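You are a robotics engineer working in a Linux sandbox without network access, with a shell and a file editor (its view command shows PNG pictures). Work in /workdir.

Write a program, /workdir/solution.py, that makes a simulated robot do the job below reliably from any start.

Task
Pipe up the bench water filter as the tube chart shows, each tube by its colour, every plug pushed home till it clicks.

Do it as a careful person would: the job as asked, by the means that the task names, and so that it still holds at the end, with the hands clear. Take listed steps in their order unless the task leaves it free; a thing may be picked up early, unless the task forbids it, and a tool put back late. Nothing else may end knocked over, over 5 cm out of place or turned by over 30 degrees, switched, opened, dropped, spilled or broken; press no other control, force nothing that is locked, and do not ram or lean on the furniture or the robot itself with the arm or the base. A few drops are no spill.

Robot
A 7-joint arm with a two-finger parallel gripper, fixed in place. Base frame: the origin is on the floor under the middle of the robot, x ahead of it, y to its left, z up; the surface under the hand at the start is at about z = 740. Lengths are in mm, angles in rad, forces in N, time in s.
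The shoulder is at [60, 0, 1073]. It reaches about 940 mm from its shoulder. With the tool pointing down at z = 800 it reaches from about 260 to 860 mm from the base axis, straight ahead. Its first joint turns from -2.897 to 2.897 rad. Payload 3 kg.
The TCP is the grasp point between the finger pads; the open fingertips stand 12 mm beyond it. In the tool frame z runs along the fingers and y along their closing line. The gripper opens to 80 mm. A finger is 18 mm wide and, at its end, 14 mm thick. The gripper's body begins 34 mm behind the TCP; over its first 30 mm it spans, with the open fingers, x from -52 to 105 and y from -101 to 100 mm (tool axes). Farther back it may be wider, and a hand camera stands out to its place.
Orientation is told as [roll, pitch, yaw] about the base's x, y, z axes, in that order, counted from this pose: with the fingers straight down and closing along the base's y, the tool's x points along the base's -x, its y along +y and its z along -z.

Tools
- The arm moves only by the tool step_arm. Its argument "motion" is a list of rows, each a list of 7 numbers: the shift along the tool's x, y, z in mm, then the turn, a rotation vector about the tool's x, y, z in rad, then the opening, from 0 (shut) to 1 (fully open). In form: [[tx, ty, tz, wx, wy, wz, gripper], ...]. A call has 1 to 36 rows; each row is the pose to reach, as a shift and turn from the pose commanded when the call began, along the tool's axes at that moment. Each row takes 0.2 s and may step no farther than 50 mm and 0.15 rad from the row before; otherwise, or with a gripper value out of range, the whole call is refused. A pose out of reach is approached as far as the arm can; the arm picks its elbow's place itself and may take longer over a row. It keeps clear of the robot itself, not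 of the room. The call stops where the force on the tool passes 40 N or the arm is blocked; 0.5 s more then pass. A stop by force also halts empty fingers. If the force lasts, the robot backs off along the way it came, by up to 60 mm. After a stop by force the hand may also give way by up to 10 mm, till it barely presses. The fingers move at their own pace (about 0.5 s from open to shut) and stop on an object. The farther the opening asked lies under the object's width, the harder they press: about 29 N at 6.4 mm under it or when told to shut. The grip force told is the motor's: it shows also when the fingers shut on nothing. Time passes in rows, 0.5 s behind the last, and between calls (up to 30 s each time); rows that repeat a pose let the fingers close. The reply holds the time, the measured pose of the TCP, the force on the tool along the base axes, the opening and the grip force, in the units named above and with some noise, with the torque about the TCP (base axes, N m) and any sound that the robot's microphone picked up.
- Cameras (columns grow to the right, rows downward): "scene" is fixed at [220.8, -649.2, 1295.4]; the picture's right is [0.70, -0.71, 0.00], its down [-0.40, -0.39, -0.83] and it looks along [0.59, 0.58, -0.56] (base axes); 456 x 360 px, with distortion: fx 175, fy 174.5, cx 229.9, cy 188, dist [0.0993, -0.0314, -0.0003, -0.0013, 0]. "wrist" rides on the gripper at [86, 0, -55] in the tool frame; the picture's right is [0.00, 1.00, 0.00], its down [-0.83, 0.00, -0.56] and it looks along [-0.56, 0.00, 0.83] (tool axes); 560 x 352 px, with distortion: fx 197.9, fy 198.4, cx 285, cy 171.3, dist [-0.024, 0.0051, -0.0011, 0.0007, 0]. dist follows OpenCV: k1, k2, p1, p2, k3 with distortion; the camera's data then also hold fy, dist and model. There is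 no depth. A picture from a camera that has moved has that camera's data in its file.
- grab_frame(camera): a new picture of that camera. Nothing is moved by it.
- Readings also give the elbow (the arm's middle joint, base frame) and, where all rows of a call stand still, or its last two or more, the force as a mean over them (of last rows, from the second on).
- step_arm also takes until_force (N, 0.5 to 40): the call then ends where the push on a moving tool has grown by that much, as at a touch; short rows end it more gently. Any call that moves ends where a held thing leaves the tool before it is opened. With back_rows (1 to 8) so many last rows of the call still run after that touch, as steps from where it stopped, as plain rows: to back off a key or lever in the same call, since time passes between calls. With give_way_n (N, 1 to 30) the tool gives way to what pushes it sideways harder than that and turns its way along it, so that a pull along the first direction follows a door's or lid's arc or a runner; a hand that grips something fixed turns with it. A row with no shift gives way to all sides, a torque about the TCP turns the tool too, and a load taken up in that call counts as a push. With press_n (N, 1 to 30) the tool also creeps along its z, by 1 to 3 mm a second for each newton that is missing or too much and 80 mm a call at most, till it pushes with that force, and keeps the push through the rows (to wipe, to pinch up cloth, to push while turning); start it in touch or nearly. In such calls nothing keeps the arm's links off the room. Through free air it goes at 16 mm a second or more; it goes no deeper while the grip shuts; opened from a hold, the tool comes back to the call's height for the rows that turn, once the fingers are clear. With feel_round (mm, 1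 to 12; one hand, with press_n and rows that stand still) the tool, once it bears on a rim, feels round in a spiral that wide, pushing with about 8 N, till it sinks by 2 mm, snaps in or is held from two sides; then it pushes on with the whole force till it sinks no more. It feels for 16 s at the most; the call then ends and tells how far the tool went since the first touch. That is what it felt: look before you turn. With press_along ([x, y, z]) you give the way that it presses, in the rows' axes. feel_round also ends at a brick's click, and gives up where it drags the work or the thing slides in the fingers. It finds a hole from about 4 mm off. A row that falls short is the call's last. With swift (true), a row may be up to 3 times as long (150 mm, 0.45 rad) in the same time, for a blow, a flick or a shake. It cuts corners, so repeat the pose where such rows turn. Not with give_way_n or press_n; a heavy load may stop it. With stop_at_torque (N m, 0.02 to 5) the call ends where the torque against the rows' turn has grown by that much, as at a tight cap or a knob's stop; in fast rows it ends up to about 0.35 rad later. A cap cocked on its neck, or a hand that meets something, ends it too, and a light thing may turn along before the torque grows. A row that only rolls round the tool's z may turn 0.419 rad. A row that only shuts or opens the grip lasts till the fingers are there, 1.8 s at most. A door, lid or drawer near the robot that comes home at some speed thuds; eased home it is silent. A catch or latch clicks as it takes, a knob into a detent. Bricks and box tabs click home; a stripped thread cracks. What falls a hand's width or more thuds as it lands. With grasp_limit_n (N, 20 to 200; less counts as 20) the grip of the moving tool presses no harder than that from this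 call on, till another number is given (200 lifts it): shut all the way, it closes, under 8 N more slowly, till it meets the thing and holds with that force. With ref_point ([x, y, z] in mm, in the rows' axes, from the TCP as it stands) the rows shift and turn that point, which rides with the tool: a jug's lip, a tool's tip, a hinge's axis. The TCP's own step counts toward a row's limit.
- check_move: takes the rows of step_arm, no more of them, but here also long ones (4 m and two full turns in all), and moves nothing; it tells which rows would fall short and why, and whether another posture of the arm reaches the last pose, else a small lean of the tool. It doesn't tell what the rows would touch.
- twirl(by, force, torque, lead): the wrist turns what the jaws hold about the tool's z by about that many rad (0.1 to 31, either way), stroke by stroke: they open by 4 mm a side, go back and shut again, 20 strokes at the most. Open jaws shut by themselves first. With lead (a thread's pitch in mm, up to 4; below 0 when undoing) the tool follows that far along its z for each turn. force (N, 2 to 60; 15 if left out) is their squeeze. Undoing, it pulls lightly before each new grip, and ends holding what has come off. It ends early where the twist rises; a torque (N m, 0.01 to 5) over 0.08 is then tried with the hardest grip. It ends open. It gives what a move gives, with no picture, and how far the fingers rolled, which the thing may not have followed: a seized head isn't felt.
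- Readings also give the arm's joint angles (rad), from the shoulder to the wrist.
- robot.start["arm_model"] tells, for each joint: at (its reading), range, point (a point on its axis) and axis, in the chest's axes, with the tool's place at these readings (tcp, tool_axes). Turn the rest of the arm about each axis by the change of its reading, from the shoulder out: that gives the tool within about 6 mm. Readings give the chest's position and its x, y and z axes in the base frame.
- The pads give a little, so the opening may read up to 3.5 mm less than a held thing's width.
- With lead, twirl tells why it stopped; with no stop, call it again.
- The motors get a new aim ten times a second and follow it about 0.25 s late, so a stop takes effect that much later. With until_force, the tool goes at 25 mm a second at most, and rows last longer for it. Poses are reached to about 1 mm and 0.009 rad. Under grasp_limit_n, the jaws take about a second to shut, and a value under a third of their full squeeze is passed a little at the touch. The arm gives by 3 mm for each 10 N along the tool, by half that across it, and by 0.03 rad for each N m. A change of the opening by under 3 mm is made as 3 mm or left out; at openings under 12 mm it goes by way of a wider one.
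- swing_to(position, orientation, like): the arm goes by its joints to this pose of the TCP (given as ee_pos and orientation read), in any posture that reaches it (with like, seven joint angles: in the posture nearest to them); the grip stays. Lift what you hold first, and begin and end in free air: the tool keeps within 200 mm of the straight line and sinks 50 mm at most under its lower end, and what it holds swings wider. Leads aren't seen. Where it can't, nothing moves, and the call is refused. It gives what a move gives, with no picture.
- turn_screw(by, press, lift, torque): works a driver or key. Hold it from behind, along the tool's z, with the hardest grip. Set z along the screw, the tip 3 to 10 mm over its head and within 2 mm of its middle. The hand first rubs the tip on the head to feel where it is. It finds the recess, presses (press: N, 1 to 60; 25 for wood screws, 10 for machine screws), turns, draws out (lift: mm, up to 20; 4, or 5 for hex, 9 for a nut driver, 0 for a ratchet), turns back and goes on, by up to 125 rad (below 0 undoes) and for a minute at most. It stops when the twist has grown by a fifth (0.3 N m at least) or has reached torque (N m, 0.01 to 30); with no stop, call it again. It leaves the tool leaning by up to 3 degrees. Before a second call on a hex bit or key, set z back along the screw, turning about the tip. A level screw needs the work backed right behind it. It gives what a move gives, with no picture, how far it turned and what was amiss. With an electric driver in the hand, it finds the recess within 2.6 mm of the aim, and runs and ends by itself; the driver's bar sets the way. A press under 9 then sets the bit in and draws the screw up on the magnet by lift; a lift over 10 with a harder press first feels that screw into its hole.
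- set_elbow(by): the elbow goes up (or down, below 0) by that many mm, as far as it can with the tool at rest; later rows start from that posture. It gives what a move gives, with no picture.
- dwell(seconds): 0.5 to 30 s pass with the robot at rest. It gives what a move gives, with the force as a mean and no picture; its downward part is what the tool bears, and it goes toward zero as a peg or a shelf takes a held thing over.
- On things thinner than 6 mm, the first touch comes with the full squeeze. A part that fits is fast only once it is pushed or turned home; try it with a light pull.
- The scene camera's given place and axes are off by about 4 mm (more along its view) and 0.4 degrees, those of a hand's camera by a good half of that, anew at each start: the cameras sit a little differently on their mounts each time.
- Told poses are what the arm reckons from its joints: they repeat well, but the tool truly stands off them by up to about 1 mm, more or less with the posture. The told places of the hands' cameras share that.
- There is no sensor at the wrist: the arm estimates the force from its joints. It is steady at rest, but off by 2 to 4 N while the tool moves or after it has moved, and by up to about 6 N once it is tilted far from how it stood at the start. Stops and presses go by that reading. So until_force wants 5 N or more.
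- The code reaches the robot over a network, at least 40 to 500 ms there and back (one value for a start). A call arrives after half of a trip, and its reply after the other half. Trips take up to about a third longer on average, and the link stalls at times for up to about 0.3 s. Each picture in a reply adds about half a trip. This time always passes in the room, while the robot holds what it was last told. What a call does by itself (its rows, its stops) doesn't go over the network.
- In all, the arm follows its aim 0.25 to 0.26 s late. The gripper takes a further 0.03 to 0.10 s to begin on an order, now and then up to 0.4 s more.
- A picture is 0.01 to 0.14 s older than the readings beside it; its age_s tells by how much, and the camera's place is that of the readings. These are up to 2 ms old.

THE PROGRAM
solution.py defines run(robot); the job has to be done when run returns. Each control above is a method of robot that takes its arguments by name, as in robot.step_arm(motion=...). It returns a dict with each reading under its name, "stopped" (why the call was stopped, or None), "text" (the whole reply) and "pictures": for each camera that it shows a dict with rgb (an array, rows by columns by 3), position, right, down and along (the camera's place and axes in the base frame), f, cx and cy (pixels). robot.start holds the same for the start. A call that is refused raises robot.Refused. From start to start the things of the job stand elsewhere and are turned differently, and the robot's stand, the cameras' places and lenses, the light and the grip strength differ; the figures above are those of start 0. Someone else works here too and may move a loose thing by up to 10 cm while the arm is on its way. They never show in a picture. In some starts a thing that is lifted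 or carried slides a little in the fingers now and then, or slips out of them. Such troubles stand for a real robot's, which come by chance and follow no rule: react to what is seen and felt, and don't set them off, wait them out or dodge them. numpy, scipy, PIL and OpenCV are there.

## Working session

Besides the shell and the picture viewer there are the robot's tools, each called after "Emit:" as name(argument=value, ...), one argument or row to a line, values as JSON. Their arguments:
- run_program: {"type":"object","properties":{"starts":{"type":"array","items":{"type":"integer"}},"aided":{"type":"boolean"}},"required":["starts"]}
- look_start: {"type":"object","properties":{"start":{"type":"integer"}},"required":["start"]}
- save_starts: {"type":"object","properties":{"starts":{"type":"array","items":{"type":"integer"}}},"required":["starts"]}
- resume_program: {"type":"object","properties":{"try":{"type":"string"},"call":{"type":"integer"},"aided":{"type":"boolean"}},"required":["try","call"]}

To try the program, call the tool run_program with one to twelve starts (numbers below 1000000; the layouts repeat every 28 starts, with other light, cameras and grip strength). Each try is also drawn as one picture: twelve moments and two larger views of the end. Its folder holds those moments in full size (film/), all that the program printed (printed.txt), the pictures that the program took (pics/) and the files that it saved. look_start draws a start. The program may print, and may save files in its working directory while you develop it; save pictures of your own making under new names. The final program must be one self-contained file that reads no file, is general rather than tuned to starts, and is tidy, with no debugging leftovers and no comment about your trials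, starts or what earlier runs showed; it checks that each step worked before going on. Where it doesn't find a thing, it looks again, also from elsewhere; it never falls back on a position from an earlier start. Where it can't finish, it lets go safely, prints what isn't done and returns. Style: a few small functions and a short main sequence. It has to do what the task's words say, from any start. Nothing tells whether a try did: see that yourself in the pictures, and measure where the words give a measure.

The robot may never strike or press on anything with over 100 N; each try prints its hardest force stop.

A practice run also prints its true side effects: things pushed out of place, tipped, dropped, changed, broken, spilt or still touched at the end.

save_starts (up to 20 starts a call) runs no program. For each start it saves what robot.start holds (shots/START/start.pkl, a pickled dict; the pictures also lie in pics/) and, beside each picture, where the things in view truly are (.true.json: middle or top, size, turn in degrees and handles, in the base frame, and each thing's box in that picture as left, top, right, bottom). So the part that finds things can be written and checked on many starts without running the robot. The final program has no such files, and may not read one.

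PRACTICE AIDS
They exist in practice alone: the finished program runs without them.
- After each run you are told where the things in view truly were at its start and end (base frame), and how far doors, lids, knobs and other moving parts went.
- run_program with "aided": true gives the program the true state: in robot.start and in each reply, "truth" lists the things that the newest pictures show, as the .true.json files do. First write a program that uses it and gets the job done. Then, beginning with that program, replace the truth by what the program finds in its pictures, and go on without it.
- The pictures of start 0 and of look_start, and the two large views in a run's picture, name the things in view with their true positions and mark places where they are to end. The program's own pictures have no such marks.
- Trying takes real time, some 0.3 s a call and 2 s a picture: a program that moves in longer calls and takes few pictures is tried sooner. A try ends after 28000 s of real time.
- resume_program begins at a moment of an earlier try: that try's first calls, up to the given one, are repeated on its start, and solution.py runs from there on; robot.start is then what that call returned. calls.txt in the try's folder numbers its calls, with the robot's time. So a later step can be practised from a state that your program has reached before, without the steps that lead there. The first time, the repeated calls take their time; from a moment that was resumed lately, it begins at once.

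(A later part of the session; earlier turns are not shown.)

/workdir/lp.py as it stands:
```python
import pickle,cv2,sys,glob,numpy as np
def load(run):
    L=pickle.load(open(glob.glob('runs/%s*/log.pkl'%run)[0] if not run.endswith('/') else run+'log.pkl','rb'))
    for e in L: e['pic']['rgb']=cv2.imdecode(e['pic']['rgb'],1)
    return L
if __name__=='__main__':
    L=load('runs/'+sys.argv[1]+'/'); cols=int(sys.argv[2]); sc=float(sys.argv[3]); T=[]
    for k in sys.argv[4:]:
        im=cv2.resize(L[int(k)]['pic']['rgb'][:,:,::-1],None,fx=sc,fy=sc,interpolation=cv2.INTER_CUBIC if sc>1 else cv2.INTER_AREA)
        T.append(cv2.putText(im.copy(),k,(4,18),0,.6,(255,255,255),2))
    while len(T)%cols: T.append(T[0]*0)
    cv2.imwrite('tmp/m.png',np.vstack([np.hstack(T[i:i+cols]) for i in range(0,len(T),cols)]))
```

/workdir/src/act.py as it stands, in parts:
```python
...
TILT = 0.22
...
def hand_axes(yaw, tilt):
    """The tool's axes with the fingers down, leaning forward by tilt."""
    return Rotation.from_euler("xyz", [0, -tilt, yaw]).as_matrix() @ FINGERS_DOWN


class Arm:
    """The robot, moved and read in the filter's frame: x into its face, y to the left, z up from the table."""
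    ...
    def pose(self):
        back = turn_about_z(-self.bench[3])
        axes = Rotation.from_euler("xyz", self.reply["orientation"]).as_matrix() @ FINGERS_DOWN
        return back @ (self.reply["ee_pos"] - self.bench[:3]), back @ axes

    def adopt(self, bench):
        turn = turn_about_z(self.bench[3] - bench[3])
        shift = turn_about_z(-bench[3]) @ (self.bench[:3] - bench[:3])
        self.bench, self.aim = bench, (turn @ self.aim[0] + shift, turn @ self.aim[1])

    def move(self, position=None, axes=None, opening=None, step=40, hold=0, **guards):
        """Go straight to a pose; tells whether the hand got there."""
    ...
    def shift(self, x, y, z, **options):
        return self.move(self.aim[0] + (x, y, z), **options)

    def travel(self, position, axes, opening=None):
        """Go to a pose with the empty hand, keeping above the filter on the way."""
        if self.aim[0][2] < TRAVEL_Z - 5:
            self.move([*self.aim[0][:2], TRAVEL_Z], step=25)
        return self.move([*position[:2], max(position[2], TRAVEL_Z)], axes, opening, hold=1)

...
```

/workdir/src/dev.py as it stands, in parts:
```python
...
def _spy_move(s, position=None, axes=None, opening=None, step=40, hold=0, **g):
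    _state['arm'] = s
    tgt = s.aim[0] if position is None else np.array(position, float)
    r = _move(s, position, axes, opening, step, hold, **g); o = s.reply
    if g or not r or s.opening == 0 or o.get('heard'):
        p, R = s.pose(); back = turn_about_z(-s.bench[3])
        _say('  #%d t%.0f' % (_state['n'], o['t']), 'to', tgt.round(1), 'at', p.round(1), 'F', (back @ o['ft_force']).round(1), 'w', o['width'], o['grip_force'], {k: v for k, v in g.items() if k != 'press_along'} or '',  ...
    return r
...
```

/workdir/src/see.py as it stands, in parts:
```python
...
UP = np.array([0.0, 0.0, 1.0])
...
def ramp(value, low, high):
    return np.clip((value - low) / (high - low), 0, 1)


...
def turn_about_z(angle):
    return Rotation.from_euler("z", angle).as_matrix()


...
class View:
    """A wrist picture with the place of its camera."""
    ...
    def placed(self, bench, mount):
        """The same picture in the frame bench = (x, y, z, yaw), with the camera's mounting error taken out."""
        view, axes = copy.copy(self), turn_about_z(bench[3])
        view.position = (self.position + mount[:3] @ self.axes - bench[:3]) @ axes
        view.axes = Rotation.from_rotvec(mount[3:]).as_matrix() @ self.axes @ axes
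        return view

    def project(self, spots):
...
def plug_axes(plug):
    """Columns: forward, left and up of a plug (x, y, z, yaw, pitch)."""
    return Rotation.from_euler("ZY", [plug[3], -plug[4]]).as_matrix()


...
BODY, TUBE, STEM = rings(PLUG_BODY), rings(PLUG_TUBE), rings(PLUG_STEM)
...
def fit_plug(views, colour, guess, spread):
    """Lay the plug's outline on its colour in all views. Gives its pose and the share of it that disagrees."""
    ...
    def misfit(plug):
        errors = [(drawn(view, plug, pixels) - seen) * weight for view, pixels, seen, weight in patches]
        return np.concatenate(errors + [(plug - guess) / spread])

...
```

```bash
cd /workdir; cut -c1-420 runs/012_start1/log.txt; echo; cut -c1-420 runs/012_start3/log.txt | head -20; echo; grep -v -e plan_grasp -e loose_plugs runs/012_start0/log.txt | grep -e choose -e seen_in -e '^pick' -e press_n -e "until_force': 6} stopped" -e SETB | cut -c1-250 | sed 's/stopped in row [0-9]*://; s/the force on the tool changed by as much as was asked//' | head -70
```

```text
  #2 pic 0
  #4 pic 1
  #6 pic 2
fit_bench ([585.   455.   740.     0.77], [0. 0. 0. 0. 0. 0.], 0)
  #8 pic 3
  #10 pic 4
fit_bench ([590.   450.   740.     0.77], [0. 0. 0. 0. 0. 0.], 0)
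  #12 pic 5
  #14 pic 6
  #16 pic 7
  #18 pic 8
fit_bench ([585.   450.   740.     0.77], [0. 0. 0. 0. 0. 0.], 0)

  #2 pic 0
  #4 pic 1
fit_bench ([575.   435.   740.     0.77], [0. 0. 0. 0. 0. 0.], 0)
  #6 pic 2
  #8 pic 3
fit_bench ([585.   445.   740.     0.77], [0. 0. 0. 0. 0. 0.], 0)
  #10 pic 4
  #12 pic 5
fit_bench ([585.   445.   740.     0.77], [0. 0. 0. 0. 0. 0.], 0)
  #14 pic 6
  #16 pic 7
  #18 pic 8
  #20 pic 9
fit_bench ([580.   440.   740.     0.77], [0. 0. 0. 0. 0. 0.], 0)

choose (blue, [-151.72 -208.65    7.8     0.34   -0.01], 6)
pick [ 9.04  0.    5.94 -0.22]
seen_in_hand [ 9.3  -0.15  5.08 -0.19]
seen_in_hand [ 9.62  0.04  5.01 -0.22]
  #33 t45 to [ -20.9 -137.    47.2] at [ -27.7 -137.7   46.3] F [ 0.7 -2.3 -2.6] w 15.2 29.2 {'until_force': 6}  ; t   
  #34 t48 to [ -27.7 -137.7   46.3] at [ -19.1 -138.    46.5] F [ 2.9 -0.8 -0.7] w 15.2 29.2 {'press_n': 25, 'feel_round': 5}  it sank and bears again, or is held from two sides; the c  [6.7, -0.3, 0.4] 
  #37 t53 to [ -20.9 -137.    50.2] at [ -30.1 -137.3   48.8] F [-0.2  0.5  0. ] w 15.2 29.1 {'until_force': 6}  touch   
  #38 t58 to [ -30.1 -137.3   48.8] at [ -13.7 -137.8   47. ] F [-1.7 -0.8  1.7] w 15.2 29.2 {'press_n': 25, 'feel_round': 5}  it sank and bears again, or is held from two sides; the c snap [15.9, -0.4, -1.3] 
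choose (blue, [-110.43 -287.69    7.02   -0.77   -0.04], 7)
pick [ 8.6   0.    6.18 -0.22]
seen_in_hand [ 8.94 -1.54  5.72 -0.15]
seen_in_hand [ 8.96 -0.21  4.57 -0.23]
  #58 t86 to [ -21.8 -199.8   47. ] at [ -32.2 -199.8   46.2] F [-1.1 -0.4 -0.2] w 15.5 28.9 {'until_force': 6}  touch   
  #59 t91 to [ -32.2 -199.8   46.2] at [ -21.3 -200.4   45.1] F [ 0.3 -1.1  0.7] w 15.2 29.2 {'press_n': 25, 'feel_round': 5}  it sank and bears again, or is held from two sides; the c  [10.4, -0.3, -0.1] 
  #62 t96 to [ -21.8 -199.8   50. ] at [ -31.7 -200.4   49.9] F [-0.3 -0.9  1.7] w 15.2 28.9 {'until_force': 6}  touch   
  #63 t105 to [ -31.7 -200.4   49.9] at [ -14.  -200.3   45.8] F [-0.8 -0.8  2.4] w 15.2 28.9 {'press_n': 25, 'feel_round': 5}  it sank and bears again, or is held from two sides; the c snap [17.5, 0.2, -4.2] 
choose (green, [-122.03   72.45    7.84   -0.33    0.01], 2)
pick [ 9.47  0.    5.86 -0.22]
seen_in_hand [ 9.81 -0.62  6.04 -0.27]
seen_in_hand [ 9.67 -0.08  5.01 -0.31]
  #84 t131 to [-20.9  83.1  47.3] at [-30.3  82.3  46.7] F [-0.3 -0.5  0.3] w 15.2 29.6 {'until_force': 6}  ; t   
  #85 t136 to [-30.3  82.3  46.7] at [-14.6  82.6  46.7] F [-1.7  0.3  1.4] w 15.2 28.7 {'press_n': 25, 'feel_round': 5}  it sank and bears again, or is held from two sides; the c snap [14.8, 0.4, 0.5] 
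choose (green, [-112.57  -65.11    6.78   -0.77   -0.02], 5)
pick [ 8.95  0.    7.52 -0.22]
seen_in_hand [ 9.17 -1.67  6.85 -0.2 ]
seen_in_hand [ 9.12 -0.3   5.89 -0.29]
  #105 t162 to [-22.1 -82.7  48.4] at [-31.5 -82.4  48.3] F [-0.4 -0.6  2. ] w 15.5 28.9 {'until_force': 6}  touch   
  #106 t171 to [-31.5 -82.4  48.3] at [-21.7 -83.3  44.7] F [ 3.4 -0.5 -0.5] w 15.2 28.8 {'press_n': 25, 'feel_round': 5}  it sank and bears again, or is held from two sides; the c  [9.8, -0.8, -3.9] 
  #109 t176 to [-22.1 -82.7  51.4] at [-30.1 -82.6  50.7] F [-0.1 -1.2 -1.1] w 15.2 29.1 {'until_force': 6}  ; t   
  #110 t188 to [-30.1 -82.6  50.7] at [-19.3 -83.4  45.7] F [-1.   0.1  1.2] w 15.2 29.6 {'press_n': 25, 'feel_round': 5}  it sank and bears again, or is held from two sides; the c  [10.6, -0.6, -4.5] 
  #113 t193 to [-22.1 -82.7  45.4] at [-26.3 -83.   43.4] F [-0.2 -2.7 -1.2] w 15.2 29.1 {'until_force': 6}  ; t   
  #114 t202 to [-26.3 -83.   43.4] at [-17.7 -83.3  46.3] F [ 2.6 -1.2 -1.3] w 15.2 28.7 {'press_n': 25, 'feel_round': 5}  it sank and bears again, or is held from two sides; the c  [7.1, 0.0, 2.8] 
SETBACK in push_home the plug did not click
choose (green, [-116.07  -58.96    6.49   -0.77   -0.01], 5)
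pick [ 9.29  0.    6.9  -0.22]
seen_in_hand [ 9.46 -1.45  6.1  -0.2 ]
seen_in_hand [ 9.31 -0.64  4.81 -0.28]
  #138 t237 to [-21.5 -82.4  47.4] at [-30.8 -82.1  47.9] F [-1.1 -1.2  1.3] w 15.5 29.4 {'until_force': 6}  touch   
  #139 t245 to [-30.8 -82.1  47.9] at [-21.3 -83.1  43.7] F [-0.7  0.9  1.8] w 15.2 29.3 {'press_n': 25, 'feel_round': 5}  it sank and bears again, or is held from two sides; the c  [9.3, -1.0, -4.0] 
  #142 t250 to [-21.5 -82.4  50.4] at [-29.2 -82.5  49.7] F [-0.3 -0.7 -0.6] w 15.2 28.8 {'until_force': 6}  ; t   
  #143 t263 to [-29.2 -82.5  49.7] at [-18.8 -83.5  44.5] F [ 1.1  0.5 -0.4] w 15.2 29.3 {'press_n': 25, 'feel_round': 5}  it sank and bears again, or is held from two sides; the c  [10.4, -0.5, -5.0] 
  #146 t268 to [-21.5 -82.4  44.4] at [-26.  -82.6  42.6] F [-0.7 -1.  -0.7] w 15.2 29.0 {'until_force': 6}  ; t   
  #147 t278 to [-26.  -82.6  42.6] at [-15.6 -83.2  45.2] F [ 2.4 -1.6 -0.5] w 15.2 28.9 {'press_n': 25, 'feel_round': 5}  it sank and bears again, or is held from two sides; the c  [9.4, -0.2, 3.3] 
SETBACK in push_home the plug did not click
choose (green, [-113.03  -58.09    6.54   -0.74   -0.01], 5)
pick [ 8.    0.    7.76 -0.22]
seen_in_hand [ 8.15 -1.48  6.82 -0.21]
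seen_in_hand [ 8.02 -0.38  5.4  -0.3 ]
  #171 t313 to [-24.6 -82.4  47.3] at [-32.  -82.5  46.9] F [-0.7  0.   0.1] w 15.8 28.9 {'until_force': 6}  touch   
  #172 t317 to [-32.  -82.5  46.9] at [-15.7 -83.3  46.8] F [-0.6 -0.6  1.6] w 15.2 29.1 {'press_n': 25, 'feel_round': 5}  it sank and bears again, or is held from two sides; the c snap [15.1, -0.4, 0.7] 
choose (yellow, [-65.37 120.04   8.09   0.03  -0.01], 4)
pick [ 8.68  0.    5.9  -0.22]
seen_in_hand [ 9.13 -0.14  6.47 -0.26]
seen_in_hand [ 8.97 -0.33  5.05 -0.32]
  #194 t347 to [-21.7 -26.7  47.3] at [-31.7 -26.4  46.6] F [-0.7 -2.2 -0.5] w 15.2 28.6 {'until_force': 6}  touch   
  #195 t350 to [-31.7 -26.4  46.6] at [-20.3 -27.2  45.9] F [ 2.3 -1.2  1.9] w 15.2 28.8 {'press_n': 25, 'feel_round': 5}  it sank and bears again, or is held from two sides; the c  [10.0, -0.1, -0.1] 
  #198 t355 to [-21.7 -26.7  50.3] at [-32.1 -26.6  49.1] F [0.  0.2 0.7] w 15.2 29.2 {'until_force': 6}  touch   
  #199 t361 to [-32.1 -26.6  49.1] at [-14.8 -27.2  46.7] F [-2.2 -0.2  0.7] w 15.2 28.7 {'press_n': 25, 'feel_round': 5}  it sank and bears again, or is held from two sides; the c snap [17.2, -0.5, -2.6] 
choose (yellow, [-130.97  149.72    9.89    0.85   -0.03], 1)
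pick [ 8.31  0.    3.59 -0.22]
seen_in_hand [ 8.83  0.34  4.48 -0.17]
seen_in_hand [ 9.06 -0.37  4.44 -0.29]
  #219 t387 to [-22.  137.4  47.2] at [-32.  136.7  46.6] F [-1.  -0.4 -0.1] w 15.8 29.0 {'until_force': 6}  touch   
  #220 t405 to [-32.  136.7  46.6] at [-26.  137.3  39. ] F [-1.7 -0.9  0.3] w 15.2 29.2 {'press_n': 25, 'feel_round': 5}  it sank and bears again, or is held from two sides; the c  [5.9, 0.5, -7.6] 
  #223 t410 to [-22.  137.4  50.2] at [-30.4 137.3  50. ] F [-1.7 -0.4 -0.3] w 15.2 28.8 {'until_force': 6}  touch   
  #224 t427 to [-30.4 137.3  50. ] at [-30.  134.3  54.1] F [-7.1  1.9  3.5] w 15.2 28.3 {'press_n': 25, 'feel_round': 5}   [0.0, -2.9, 4.4] 
  #227 t432 to [-22.  137.4  44.2] at [-30.2 136.8  44.1] F [ 0.5 -0.7 -0.4] w 15.2 28.8 {'until_force': 6}  touch   
  #228 t444 to [-30.2 136.8  44.1] at [-25.9 137.6  39.1] F [-1.2 -1.3  0.9] w 15.2 29.2 {'press_n': 25, 'feel_round': 5}  it sank and bears again, or is held from two sides; the c  [4.2, 0.7, -5.1] 
SETBACK in push_home the plug did not click
choose (yellow, [-135.44  144.45   10.04    0.95   -0.02], 1)
```

```bash
cd /workdir; python -c "
import pickle;r=pickle.load(open('tmp/res.pkl','rb'));print(r[1][0],r[3][0])"; python lp.py 012_start1 3 1 0 1 2 3 4 5
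```

```text
[585.95459787 445.25408424   0.78379386 740.9203011 ] [584.84173124 443.48429416   0.78795239 740.26901332]
```

View /workdir/tmp/m.png

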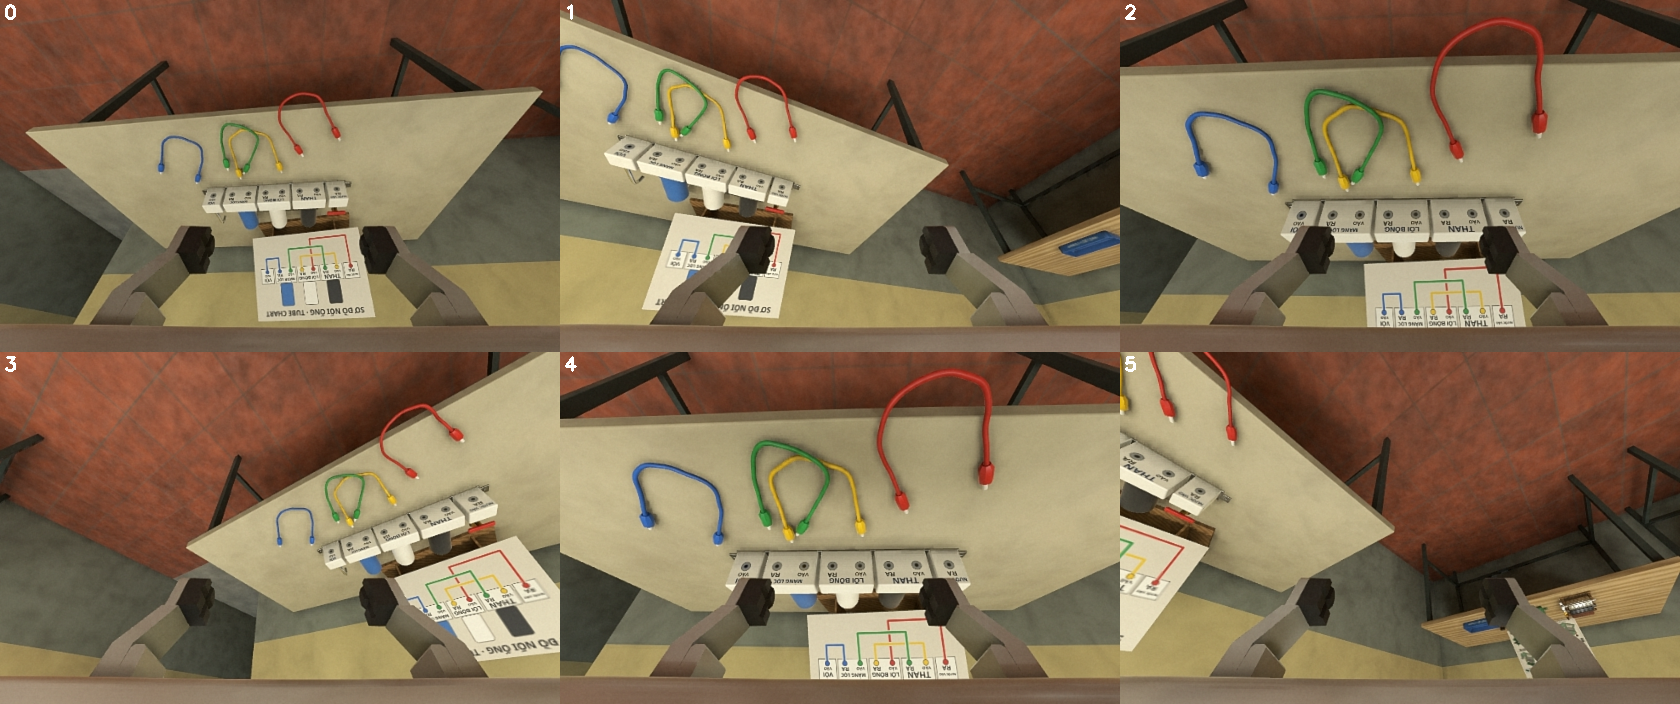

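```bash
cd /workdir; grep fit_bench runs/012_start0/log.txt; cat > src/exp1.py <<'E'

def run(robot):
    arm = Arm(robot); arm.adopt(np.array([627.87,-48.04,739.88,0.003])); arm.opening=0
    np.set_printoptions(suppress=True,precision=1)
    print(arm.pose()[0],robot.start['text'][-420:])
    for k in range(16):
        arm.move(arm.aim[0]+(1,0,0),hold=2) if False else None
        arm.reply=robot.step_arm(motion=[[*(np.array([1.,0,0])@arm.pose()[1]).tolist(),0,0,0,0]]*3); o=arm.reply
        print(k,arm.pose()[0],o['orientation'],o.get('mean force'),o['torque'],o.get('heard'),o['stopped'])
        if o.get('heard') or o['stopped']: break
E
cat src/see.py src/bench.py src/act.py src/exp1.py > solution.py
```

```text
fit_bench ([626.7  -48.41 739.88   0.01], [-0.    0.36 -0.31  0.   -0.   -0.  ], 8)
fit_bench ([627.91 -48.36 739.92   0.  ], [-1.27  0.84  0.41  0.   -0.   -0.  ], 12)
```

Emit:
resume_program(
  try="012_start0",
  call=106,
  aided=true,
)

```text
start 0: the program ran to its end; ended at 189 s after 16 calls; force stops 0; side effects: filter green tube b is still touched; picture: runs/013_start0/film.png
truly, at the start (base frame, mm): red tube middle [405.0, 173.0, 746.0]; red tube plug middle [486.0, 243.0, 748.0], turned -80.0 degrees; red tube plug middle [508.0, 144.0, 749.0], turned -75.0 degrees; yellow tube middle [485.0, 123.0, 744.0]; yellow tube plug middle [579.0, 179.0, 748.0], turned -89.0 degrees; yellow tube plug middle [580.0, 69.0, 748.0], turned -89.0 degrees; green tube middle [415.0, -6.0, 744.0]; green tube plug middle [523.0, 16.0, 748.0], turned -109.0 degrees; green tube plug middle [487.0, -89.0, 748.0], turned -109.0 degrees; blue tube middle [419.0, -336.0, 744.0]; blue tube plug middle [491.0, -253.0, 748.0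], turned -71.0 degrees; blue tube plug middle [526.0, -358.0, 748.0], turned -71.0 degrees
truly, at the end (base frame, mm): red tube middle [405.0, 173.0, 746.0]; yellow tube middle [485.0, 123.0, 744.0]; green tube middle [529.0, -49.0, 768.0]; green tube plug middle [621.0, 33.0, 780.0], turned -89.0 degrees; green tube plug middle [616.0, -133.0, 779.0], turned -90.0 degrees; blue tube middle [526.0, -218.0, 769.0]; blue tube plug middle [621.0, -187.0, 780.0], turned -90.0 degrees; blue tube plug middle [621.0, -250.0, 780.0], turned -90.0 degrees; tube chart middle [931.0, 17.0, 903.0], turned -90.0 degrees
[-21.7 -83.6  44.4] les: [-0.548, 0.552, 0.236, 2.285, -0.391, 0.094, 0.026]
elbow: [270.0, -106.0, 1300.1]
joints allow a turn about the tool's z of: [3.142, -4.189]
the tool went since the first touch: [9.8, -0.8, -3.9]
chest position: [0.2, 0.0, 1073.1]
chest axes: [[1.0, 0.0, -0.0001], [0.0, 1.0, 0.0], [0.0001, 0.0, 1.0]]
stopped in row 4: it sank and bears again, or is held from two sides; the commanded pose is now the measured one
0 [-21.7 -83.6  44.4] [0.002, -0.246, -0.002] [1.0, -0.52, 0.8] [0.04, 0.22, -0.18] None None
1 [-21.7 -83.6  44.4] [0.002, -0.246, -0.002] [-3.2, -0.38, 1.89] [0.02, 0.17, -0.19] None None
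2 [-21.7 -83.6  44.4] [0.002, -0.246, -0.002] [-7.13, -0.05, 3.05] [0.02, 0.12, -0.17] None None
3 [-21.7 -83.6  44.4] [0.002, -0.246, -0.002] [-7.32, -0.13, 3.04] [0.05, 0.13, -0.17] None None
4 [-21.7 -83.6  44.5] [0.002, -0.244, -0.002] [-11.29, 0.05, 4.22] [0.02, 0.14, -0.17] None None
5 [-21.6 -83.6  44.5] [0.002, -0.243, -0.004] [-15.4, 0.24, 5.44] [0.03, 0.13, -0.17] None None
6 [-21.6 -83.6  44.5] [0.002, -0.241, -0.004] [-15.25, 0.19, 5.39] [0.03, 0.13, -0.18] None None
7 [-21.4 -83.6  44.5] [0.002, -0.239, -0.004] [-18.74, 0.27, 6.08] [0.04, 0.18, -0.17] None None
8 [-21.3 -83.6  44.6] [0.002, -0.238, -0.004] [-23.39, 0.46, 7.21] [0.0, 0.16, -0.16] None None
9 [-21.3 -83.6  44.6] [0.002, -0.238, -0.004] [-23.27, 0.45, 7.19] [0.02, 0.17, -0.16] None None
10 [-21.3 -83.6  44.6] [0.004, -0.236, -0.003] [-27.6, 0.63, 8.15] [0.04, 0.18, -0.15] None None
11 [-20.5 -83.8  44.6] [0.004, -0.232, -0.003] [-30.71, 0.74, 8.19] [0.01, 0.22, -0.18] None None
12 [-20.  -83.8  44.5] [0.004, -0.232, -0.003] [-31.02, 0.62, 8.61] [0.03, 0.21, -0.19] None None
13 [-19.4 -83.5  44.4] [0.003, -0.231, -0.003] [-31.45, 0.25, 7.3] [0.06, 0.19, -0.14] None None
14 [-14.1 -83.7  44.4] [0.003, -0.236, -0.003] [-19.56, 0.45, 4.64] [-0.04, 0.18, -0.22] None None
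15 [-14.1 -83.7  44.4] [0.003, -0.234, -0.003] [-23.15, 0.82, 5.78] [-0.07, 0.1, -0.23] None None
```

```bash
cd /workdir; python - <<'E'
s=open('src/see.py').read()
s=s.replace('''        return np.concatenate(errors + [(plug - guess) / spread])''','''        change = np.r_[(plug - guess)[:3] @ turn_about_z(guess[3]), (plug - guess)[3:]]
        return np.concatenate(errors + [change / spread])''')
open('src/see.py','w').write(s)
E
cat > t12.py <<'E'
exec(open('src/see.py').read()+open('src/bench.py').read()+open('src/act.py').read())
from lp import load
import re,sys
np.set_printoptions(suppress=True,precision=2,linewidth=200)
def draw(im,v,p,k,col=(255,255,255)):
    for part in (BODY,TUBE,STEM):
        uv=(v.project(p[:3]+part@plug_axes(p).T)+.5)*k-.5
        cv2.polylines(im,[cv2.convexHull(np.round(uv).astype(np.int32))],True,col,1,cv2.LINE_AA)
T=[]
for run in sys.argv[1:]:
  L=load('runs/%s/'%run); txt=open('runs/%s/log.txt'%run).read().split('\n')
  for j,l in enumerate(txt):
    if l.startswith('choose'): col=l.split('(')[1].split(',')[0]; print()
    if 'press_n' in l: print('S' if 'snap' in l else 'x',end='')
    if ' pic ' in l and txt[j+1].startswith('fit_plug') and txt[j+2].startswith('fit_plug'):
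        e=L[int(l.split()[-1])]; v=View(e['pic']).placed(e['bench'],e['mount']); v.last_row=320
        g=np.array([float(x) for x in re.findall(r'-?\d+\.\d*',txt[j+2])[:5]])
        t=min([t for t in e['truth'] if t['name']==col+' tube plug'],key=lambda t:np.linalg.norm((t['centre']-e['bench'][:3])@turn_about_z(e['bench'][3])-g[:3]))
        v.maps[col]=ramp(v.maps[col],0.03,0.33); p=g
        for _ in range(2): p,err=fit_plug([v],col,p,np.array([0.2,3,4,0.05,0.15]))
        print(col[:3],'old %5.1f new %5.1f true %3d hand %4.1f z %5.1f/%2d yaw %5.1f/%3d err %.2f |'%(np.degrees(g[4]),np.degrees(p[4]),t['tilt']-90,-np.degrees(e['pose'][1][1]),p[2],t['centre'][2]-740,np.degrees(p[3]),t['yaw']+90-np.degrees(e['bench'][3]),err),end=' ')
        k=3;im=cv2.resize(v.rgb[:,:,::-1],None,fx=k,fy=k,interpolation=cv2.INTER_CUBIC); draw(im,v,p,k); T.append(im[190*k:300*k,243*k:323*k])
T=T[:24]
cv2.imwrite('tmp/m.png',np.vstack([np.hstack(T[i:i+8]) for i in (0,8,16)]))
E
python t12.py 012_start0 012_start2
```

```text
Traceback (most recent call last):
  File "/workdir/t12.py", line 21, in <module>
    print(col[:3],'old %5.1f new %5.1f true %3d hand %4.1f z %5.1f/%2d yaw %5.1f/%3d err %.2f |'%(np.degrees(g[4]),np.degrees(p[4]),t['tilt']-90,-np.degrees(e['pose'][1][1]),p[2],t['centre'][2]-740,np.degrees(p[3]),t['yaw']+90-np.degrees(e['bench'][3]),err),end=' ')
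                                                                                                                                                             ~~~~~~~~~~~~^^^
TypeError: 'NoneType' object is not subscriptable
```

View /workdir/tmp/m.png

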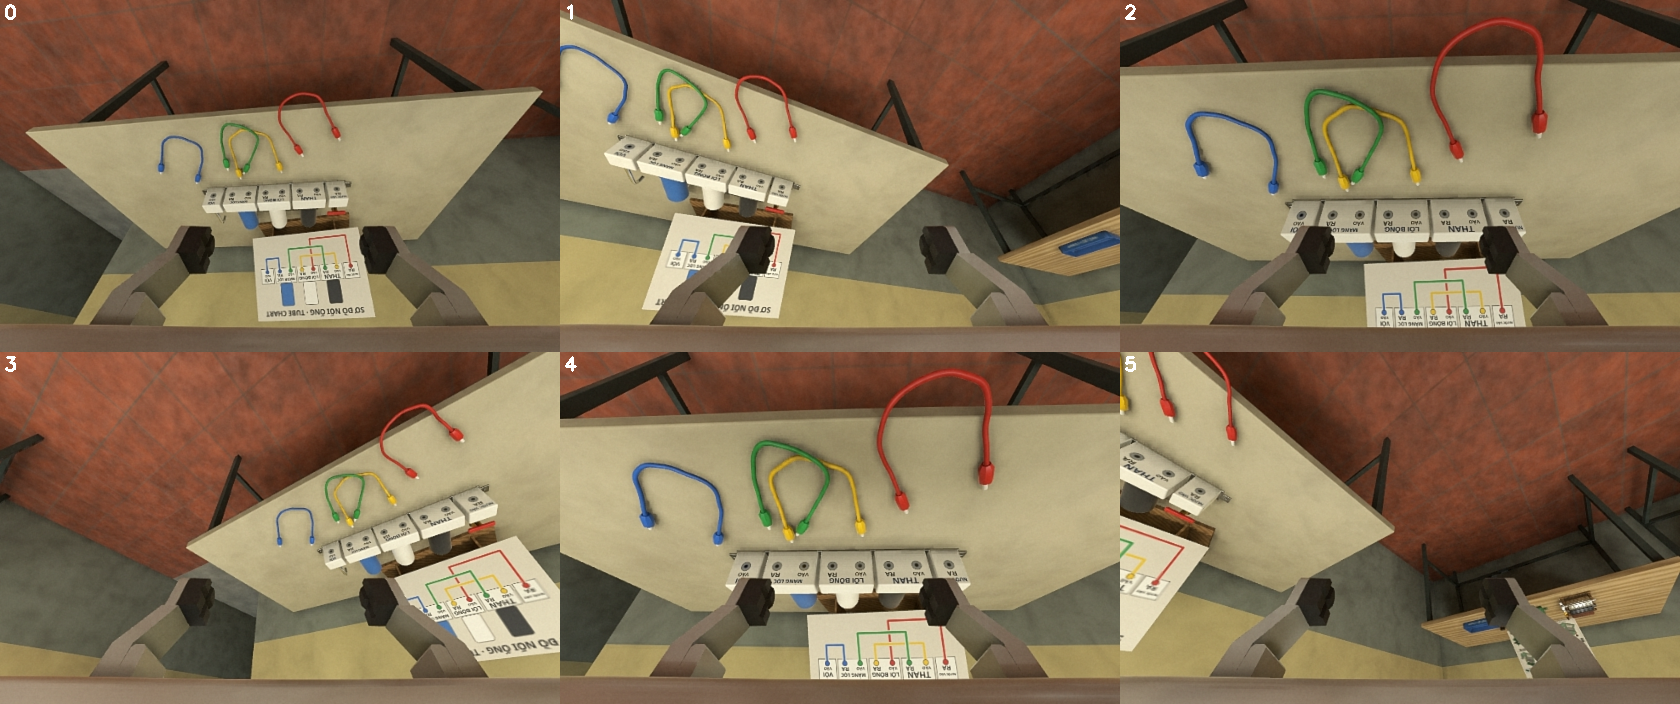

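```bash
cd /workdir; sed -i "s/ hand %4.1f z/ z/; s/-np.degrees(e\['pose'\]\[1\]\[1\]),//" t12.py; python t12.py 012_start0 012_start2
```

```text
blu old  -0.6 new  -0.6 true   0 z   8.8/ 8 yaw  18.8/ 18 err 0.08 | blu old  -0.0 new  -0.4 true   1 z  63.0/63 yaw   0.0/  0 err 0.07 | xS
blu old   1.1 new   0.9 true   0 z   7.6/ 8 yaw -43.3/-43 err 0.08 | blu old  -0.6 new  -0.6 true   3 z  63.6/64 yaw  -0.5/  0 err 0.06 | xS
gre old  -4.6 new  -4.8 true   0 z   7.7/ 8 yaw -17.9/-18 err 0.08 | gre old  -5.7 new  -5.5 true   2 z  63.0/63 yaw  -0.5/  0 err 0.08 | S
gre old  -0.6 new  -1.0 true   0 z   7.6/ 8 yaw -44.4/-44 err 0.08 | gre old  -4.0 new  -3.8 true   2 z  63.6/64 yaw  -1.3/  0 err 0.08 | xxx
gre old  -0.6 new  -0.6 true   0 z   7.4/ 8 yaw -43.8/-44 err 0.09 | gre old  -2.9 new  -3.1 true   2 z  64.1/64 yaw  -0.1/  0 err 0.08 | xxx
gre old  -1.1 new  -1.1 true   0 z   7.6/ 9 yaw -42.8/-43 err 0.08 | gre old  -5.2 new  -5.1 true   1 z  63.1/63 yaw  -1.1/  0 err 0.08 | S
yel old  -4.0 new  -4.3 true   0 z   7.6/ 8 yaw   2.8/  1 err 0.10 | yel old  -5.7 new  -5.9 true   2 z  63.0/63 yaw   0.8/  0 err 0.08 | xS
yel old   0.0 new  -0.1 true   0 z   9.1/ 9 yaw  48.9/ 47 err 0.09 | yel old  -4.0 new  -3.9 true   3 z  63.1/63 yaw   1.3/  0 err 0.09 | xxx
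yel old  -0.6 new  -0.7 true   0 z   9.1/ 8 yaw  54.2/ 53 err 0.08 | yel old  -4.0 new  -4.2 true   3 z  62.9/63 yaw   2.2/ -1 err 0.09 | xxx
yel old   0.6 new   0.3 true   0 z   9.4/ 9 yaw  56.6/ 55 err 0.08 | yel old  -4.6 new  -4.8 true   2 z  63.1/63 yaw   1.6/  0 err 0.09 | xxx
yel old   0.6 new   0.3 true   0 z   9.3/ 9 yaw  58.0/ 56 err 0.09 | yel old  -4.6 new  -4.8 true   3 z  63.7/63 yaw   1.1/  0 err 0.09 | xxx
yel old   1.7 new   1.6 true   0 z   9.1/ 9 yaw  58.7/ 57 err 0.09 | yel old  -4.6 new  -4.8 true   3 z  63.7/64 yaw   1.4/  0 err 0.09 | xxx
gre old  -8.6 new  -8.8 true   0 z   6.6/ 8 yaw  13.3/ 13 err 0.07 | gre old  -5.2 new  -5.3 true   3 z  63.2/64 yaw  -0.3/  0 err 0.07 | S
gre old  -2.3 new  -3.1 true   0 z   8.5/ 9 yaw -53.1/-52 err 0.09 | gre old  -5.2 new  -5.3 true   2 z  62.8/64 yaw  -0.3/  0 err 0.08 | xxx
gre old  -3.4 new  -3.5 true   0 z   8.4/ 9 yaw -50.9/-50 err 0.09 | gre old  -4.6 new  -4.8 true   3 z  62.8/64 yaw  -1.2/  0 err 0.08 | S
blu old  -1.1 new  -1.2 true   0 z   7.2/ 8 yaw   1.8/  1 err 0.07 | blu old  -4.0 new  -4.1 true   1 z  62.6/63 yaw  -0.6/  0 err 0.05 | xxx
blu old  -2.9 new  -3.0 true   0 z   8.1/ 8 yaw   2.3/  2 err 0.06 | blu old  -2.3 new  -2.5 true   2 z  62.9/63 yaw   0.3/  0 err 0.05 | S
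blu old   0.6 new   0.5 true   0 z   7.4/ 9 yaw -31.3/-31 err 0.07 | blu old  -0.0 new  -0.3 true   3 z  62.6/64 yaw  -0.2/  0 err 0.05 | xxx
blu old   0.6 new   0.3 true   0 z   7.2/ 9 yaw -33.5/-34 err 0.07 | blu old   1.1 new   0.9 true   3 z  62.2/64 yaw   0.7/  1 err 0.05 | S
yel old  -7.4 new  -8.7 true   0 z   7.6/ 8 yaw -17.4/-16 err 0.09 | yel old  -6.9 new  -6.9 true   2 z  62.9/63 yaw  -0.3/  0 err 0.08 | S
yel old  -6.9 new -10.4 true   1 z   9.2/ 9 yaw -36.5/-34 err 0.14 | yel old  -6.9 new  -6.9 true   1 z  62.6/64 yaw  -0.9/  0 err 0.10 | xxS
```

View /workdir/tmp/m.png

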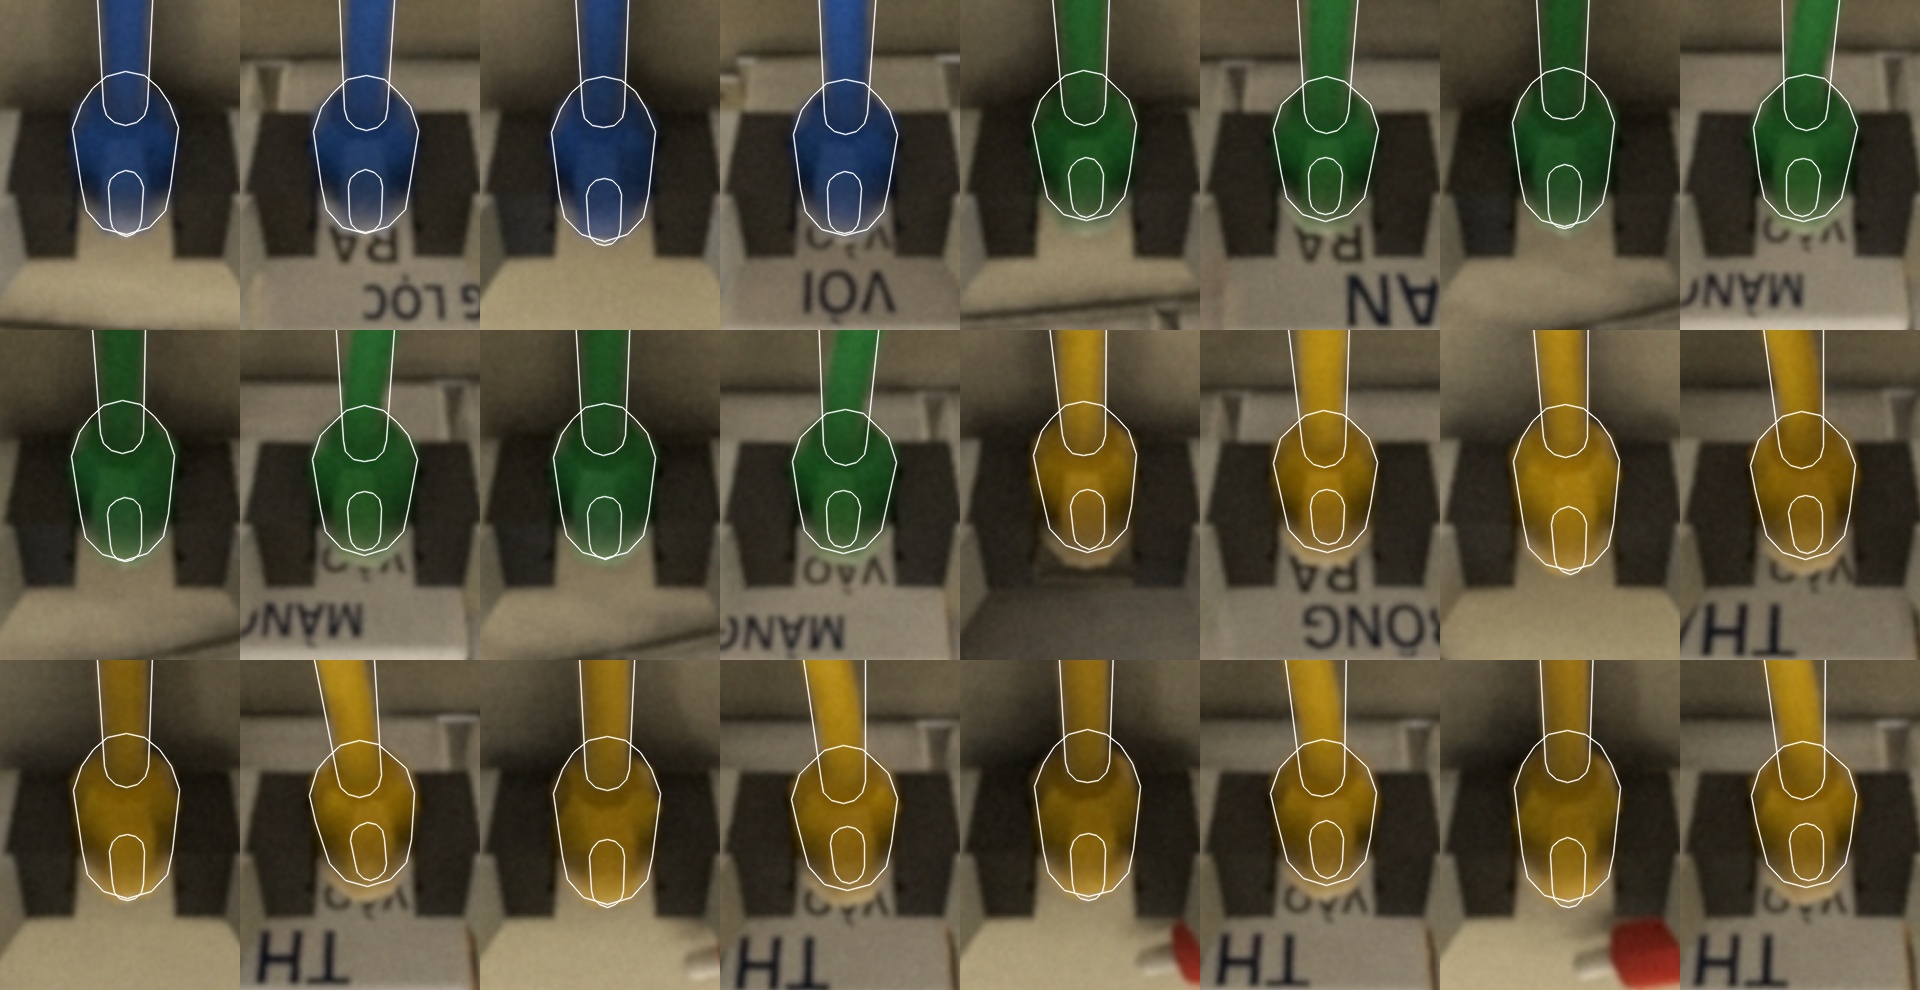

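```bash
cd /workdir; cat > src/exp1.py <<'E'

def run(robot):
    arm = Arm(robot); arm.adopt(np.array([627.91,-48.36,739.92,0.003])); arm.opening=0
    np.set_printoptions(suppress=True,precision=1)
    print(arm.pose()[0])
    for k in range(6):
        arm.shift(0,0,1.5,step=0.3,hold=5,press_n=20,press_along=arm.aim[1][0].tolist()); o=arm.reply
        print(k,o['t'],arm.pose()[0],o['orientation'],o.get('mean force'),o['ft_force'],o['torque'],o.get('heard'),o['stopped'],o['text'][-100:].split('\n')[-1])
        if o.get('heard'): break
E
cat src/see.py src/bench.py src/act.py src/exp1.py > solution.py
```

```text
(no output)
```

Emit:
resume_program(
  try="012_start0",
  call=106,
  aided=true,
)

```text
start 0: the program ran to its end; ended at 186 s after 6 calls; force stops 0; side effects: filter green tube b is still touched; picture: runs/014_start0/film.png
truly, at the start (base frame, mm): red tube middle [405.0, 173.0, 746.0]; red tube plug middle [486.0, 243.0, 748.0], turned -80.0 degrees; red tube plug middle [508.0, 144.0, 749.0], turned -75.0 degrees; yellow tube middle [485.0, 123.0, 744.0]; yellow tube plug middle [579.0, 179.0, 748.0], turned -89.0 degrees; yellow tube plug middle [580.0, 69.0, 748.0], turned -89.0 degrees; green tube middle [415.0, -6.0, 744.0]; green tube plug middle [523.0, 16.0, 748.0], turned -109.0 degrees; green tube plug middle [487.0, -89.0, 748.0], turned -109.0 degrees; blue tube middle [419.0, -336.0, 744.0]; blue tube plug middle [491.0, -253.0, 748.0], turned -71.0 degrees; blue tube plug middle [526.0, -358.0, 748.0], turned -71.0 degrees
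truly, at the end (base frame, mm): red tube middle [405.0, 173.0, 746.0]; yellow tube middle [485.0, 123.0, 744.0]; green tube middle [530.0, -49.0, 768.0]; green tube plug middle [621.0, 33.0, 780.0], turned -89.0 degrees; green tube plug middle [618.0, -133.0, 780.0], turned -91.0 degrees; blue tube middle [526.0, -218.0, 769.0]; blue tube plug middle [621.0, -187.0, 780.0], turned -90.0 degrees; blue tube plug middle [621.0, -250.0, 780.0], turned -90.0 degrees; tube chart middle [931.0, 17.0, 903.0], turned -90.0 degrees
[-21.8 -83.3  44.4]
0 173.5 [-21.4 -83.3  44.6] [0.002, -0.235, -0.004] [-19.61, 0.29, 4.14] [-19.0, 0.4, 3.9] [-0.01, 0.17, -0.19] None None chest axes: [[1.0, 0.0, 0.0005], [0.0, 1.0, 0.0], [-0.0005, 0.0, 1.0]]
1 176.0 [-20.1 -83.1  45.4] [0.002, -0.232, -0.003] [-19.11, 0.01, 1.32] [-19.1, 0.0, 1.6] [-0.02, 0.23, -0.2] None None chest axes: [[1.0, 0.0, 0.0004], [0.0, 1.0, 0.0], [-0.0004, 0.0, 1.0]]
2 178.6 [-20.  -83.   45.5] [0.003, -0.227, -0.003] [-19.8, -0.27, -1.29] [-21.5, -0.3, -1.6] [-0.01, 0.26, -0.18] None None chest axes: [[1.0, 0.0, 0.0004], [0.0, 1.0, 0.0], [-0.0004, 0.0, 1.0]]
3 181.1 [-19.9 -83.   45.5] [0.003, -0.225, -0.003] [-20.44, -0.41, -3.84] [-20.5, -0.6, -3.9] [0.01, 0.28, -0.19] None None chest axes: [[1.0, 0.0, 0.0004], [0.0, 1.0, 0.0], [-0.0004, 0.0, 1.0]]
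4 183.7 [-17.8 -83.1  46.3] [0.003, -0.225, -0.003] [-18.75, 0.1, -5.69] [-19.2, 0.2, -5.7] [-0.13, 0.29, -0.2] None None chest axes: [[1.0, 0.0, 0.0003], [0.0, 1.0, 0.0], [-0.0003, 0.0, 1.0]]
5 186.3 [-15.6 -83.1  46.4] [0.003, -0.225, -0.003] [-17.71, -0.69, -7.72] [-17.9, -0.8, -7.6] [-0.08, 0.35, -0.2] None None chest axes: [[1.0, 0.0, 0.0002], [0.0, 1.0, 0.0], [-0.0002, 0.0, 1.0]]
```

Emit:
resume_program(
  try="012_start0",
  call=220,
  aided=true,
)

```text
start 0: the program ran to its end; ended at 467 s after 6 calls; force stops 2, the hardest at 46 N; side effects: none; picture: runs/015_start0/film.png
truly, at the start (base frame, mm): red tube middle [405.0, 173.0, 746.0]; red tube plug middle [486.0, 243.0, 748.0], turned -80.0 degrees; red tube plug middle [508.0, 144.0, 749.0], turned -75.0 degrees; yellow tube middle [485.0, 123.0, 744.0]; yellow tube plug middle [579.0, 179.0, 748.0], turned -89.0 degrees; yellow tube plug middle [580.0, 69.0, 748.0], turned -89.0 degrees; green tube middle [415.0, -6.0, 744.0]; green tube plug middle [523.0, 16.0, 748.0], turned -109.0 degrees; green tube plug middle [487.0, -89.0, 748.0], turned -109.0 degrees; blue tube middle [419.0, -336.0, 744.0]; blue tube plug middle [491.0, -253.0, 748.0], turned -71.0 degrees; blue tube plug middle [526.0, -358.0, 748.0], turned -71.0 degrees
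truly, at the end (base frame, mm): red tube middle [405.0, 173.0, 746.0]; yellow tube middle [485.0, 123.0, 744.0]; green tube middle [503.0, -18.0, 754.0]; green tube plug middle [545.0, -138.0, 748.0], turned -133.0 degrees; blue tube middle [546.0, -209.0, 796.0]; blue tube plug middle [621.0, -187.0, 780.0], turned -91.0 degrees; blue tube plug middle [621.0, -250.0, 780.0], turned -90.0 degrees; tube chart middle [931.0, 17.0, 903.0], turned -90.0 degrees
[-12.3 103.4  88.3]
0 454.2 [ -3.7 104.4  91.3] [-0.028, -0.525, 0.047] [-18.76, 1.67, 4.15] [-20.7, 0.6, 4.2] [0.0, 0.04, 0.2] None None stops so far: 2, the hardest at 46 N
1 456.7 [ -1.2 104.3  92.8] [-0.028, -0.525, 0.047] [-19.08, 2.27, 5.17] [-19.4, 2.3, 5.2] [0.0, 0.12, 0.12] None None stops so far: 2, the hardest at 46 N
2 459.3 [  1.5 104.3  94.5] [-0.028, -0.522, 0.047] [-19.25, 1.97, 7.04] [-19.1, 2.3, 7.1] [0.03, 0.35, 0.13] None None stops so far: 2, the hardest at 46 N
3 462.0 [ 22.8 104.4  95. ] [-0.03, -0.532, 0.042] [-3.7, 0.15, 3.7] [-4.3, 0.7, 4.7] [-0.09, 0.04, -0.11] None None stops so far: 2, the hardest at 46 N
4 464.6 [ 61.8 103.8  95.5] [-0.032, -0.533, 0.04] [-0.13, -0.07, 0.26] [-0.6, 0.1, 0.0] [-0.26, -0.04, -0.08] None None stops so far: 2, the hardest at 46 N
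5 467.3 [108.5 104.   97.3] [-0.032, -0.533, 0.04] [0.22, -0.51, 1.26] [-0.1, -1.3, 1.7] [-0.05, -0.02, -0.06] None None stops so far: 2, the hardest at 46 N
```

```bash
cd /workdir; cat > src/exp1.py <<'E'

def run(robot):
    arm = Arm(robot); arm.adopt(np.array([627.3,-48.9,740,0.0]))
    np.set_printoptions(suppress=True,precision=1)
    def truth():
        o=robot.grab_frame(camera='wrist'); p=arm.pose()[0]
        T=[np.r_[t['centre']-arm.bench[:3],t['yaw']+90,t['tilt']-90] for t in o['truth'] if t['name']=='blue tube plug']
        return min(T,key=lambda t:np.linalg.norm(t[:3]-p))
    g=np.array([491.-627.3,-253+48.9,15])-9*np.array([np.cos(.33),np.sin(.33),0])
    arm.travel(g,hand_axes(.33,TILT),32); arm.move(g+40*UP); arm.move(g,step=5,until_force=6); arm.move(opening=0,hold=3)
    dz=arm.pose()[0][2]-8
    for dp,dy,h in [(0,0,0),(0,0,1.5),(0,0,-1.5),(4,0,0),(-4,0,0),(0,3,0)]:
        arm.move([-100,arm.aim[0][1],60],step=15); arm.move([-62,-137,60],hand_axes(0,TILT),step=15)
        t=truth(); pitch=t[4]
        arm.move([-45,-137-32*np.radians(dy),40+dz-32*np.radians(dp)+h],hand_axes(np.radians(dy),TILT+np.radians(dp-pitch)),step=10); arm.shift(11,0,0,step=3,hold=2)
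        f0=np.array(arm.reply['mean force']); print('TRIAL',dp,dy,h,'pitch was',pitch,truth(),arm.pose()[0]); out=[]
        for k in range(18):
            o=robot.step_arm(motion=[[*(np.array([1.5,0,0])@arm.aim[1]).tolist(),0,0,0,0]]*3); arm.reply=o
            f=o['mean force']-f0; out.append('%.1f:%.0f,%.0f,%.0f%s'%(arm.pose()[0][0],-f[0],f[1],f[2],'SNAP' if o.get('heard') else ''))
            if o.get('heard') or f[0]<-26: break
        print(' '.join(out[1:]),truth())
        arm.aim=arm.pose(); out=[]
        for k in range(18):
            o=robot.step_arm(motion=[[*(np.array([-2,0,0])@arm.aim[1]).tolist(),0,0,0,0]]*3); arm.reply=o
            f=o['mean force']-f0; out.append('%.0f:%.0f%s'%(arm.pose()[0][0],-f[0],o.get('heard') or ''))
            if arm.pose()[0][0]<-34 or o['width']<12: break
        print('  out',' '.join(out)); arm.aim=arm.pose()
        if o['width']<12: break
        arm.shift(-15,0,0,step=5)
E
cat src/see.py src/bench.py src/act.py src/exp1.py > solution.py
```

```text
(no output)
```

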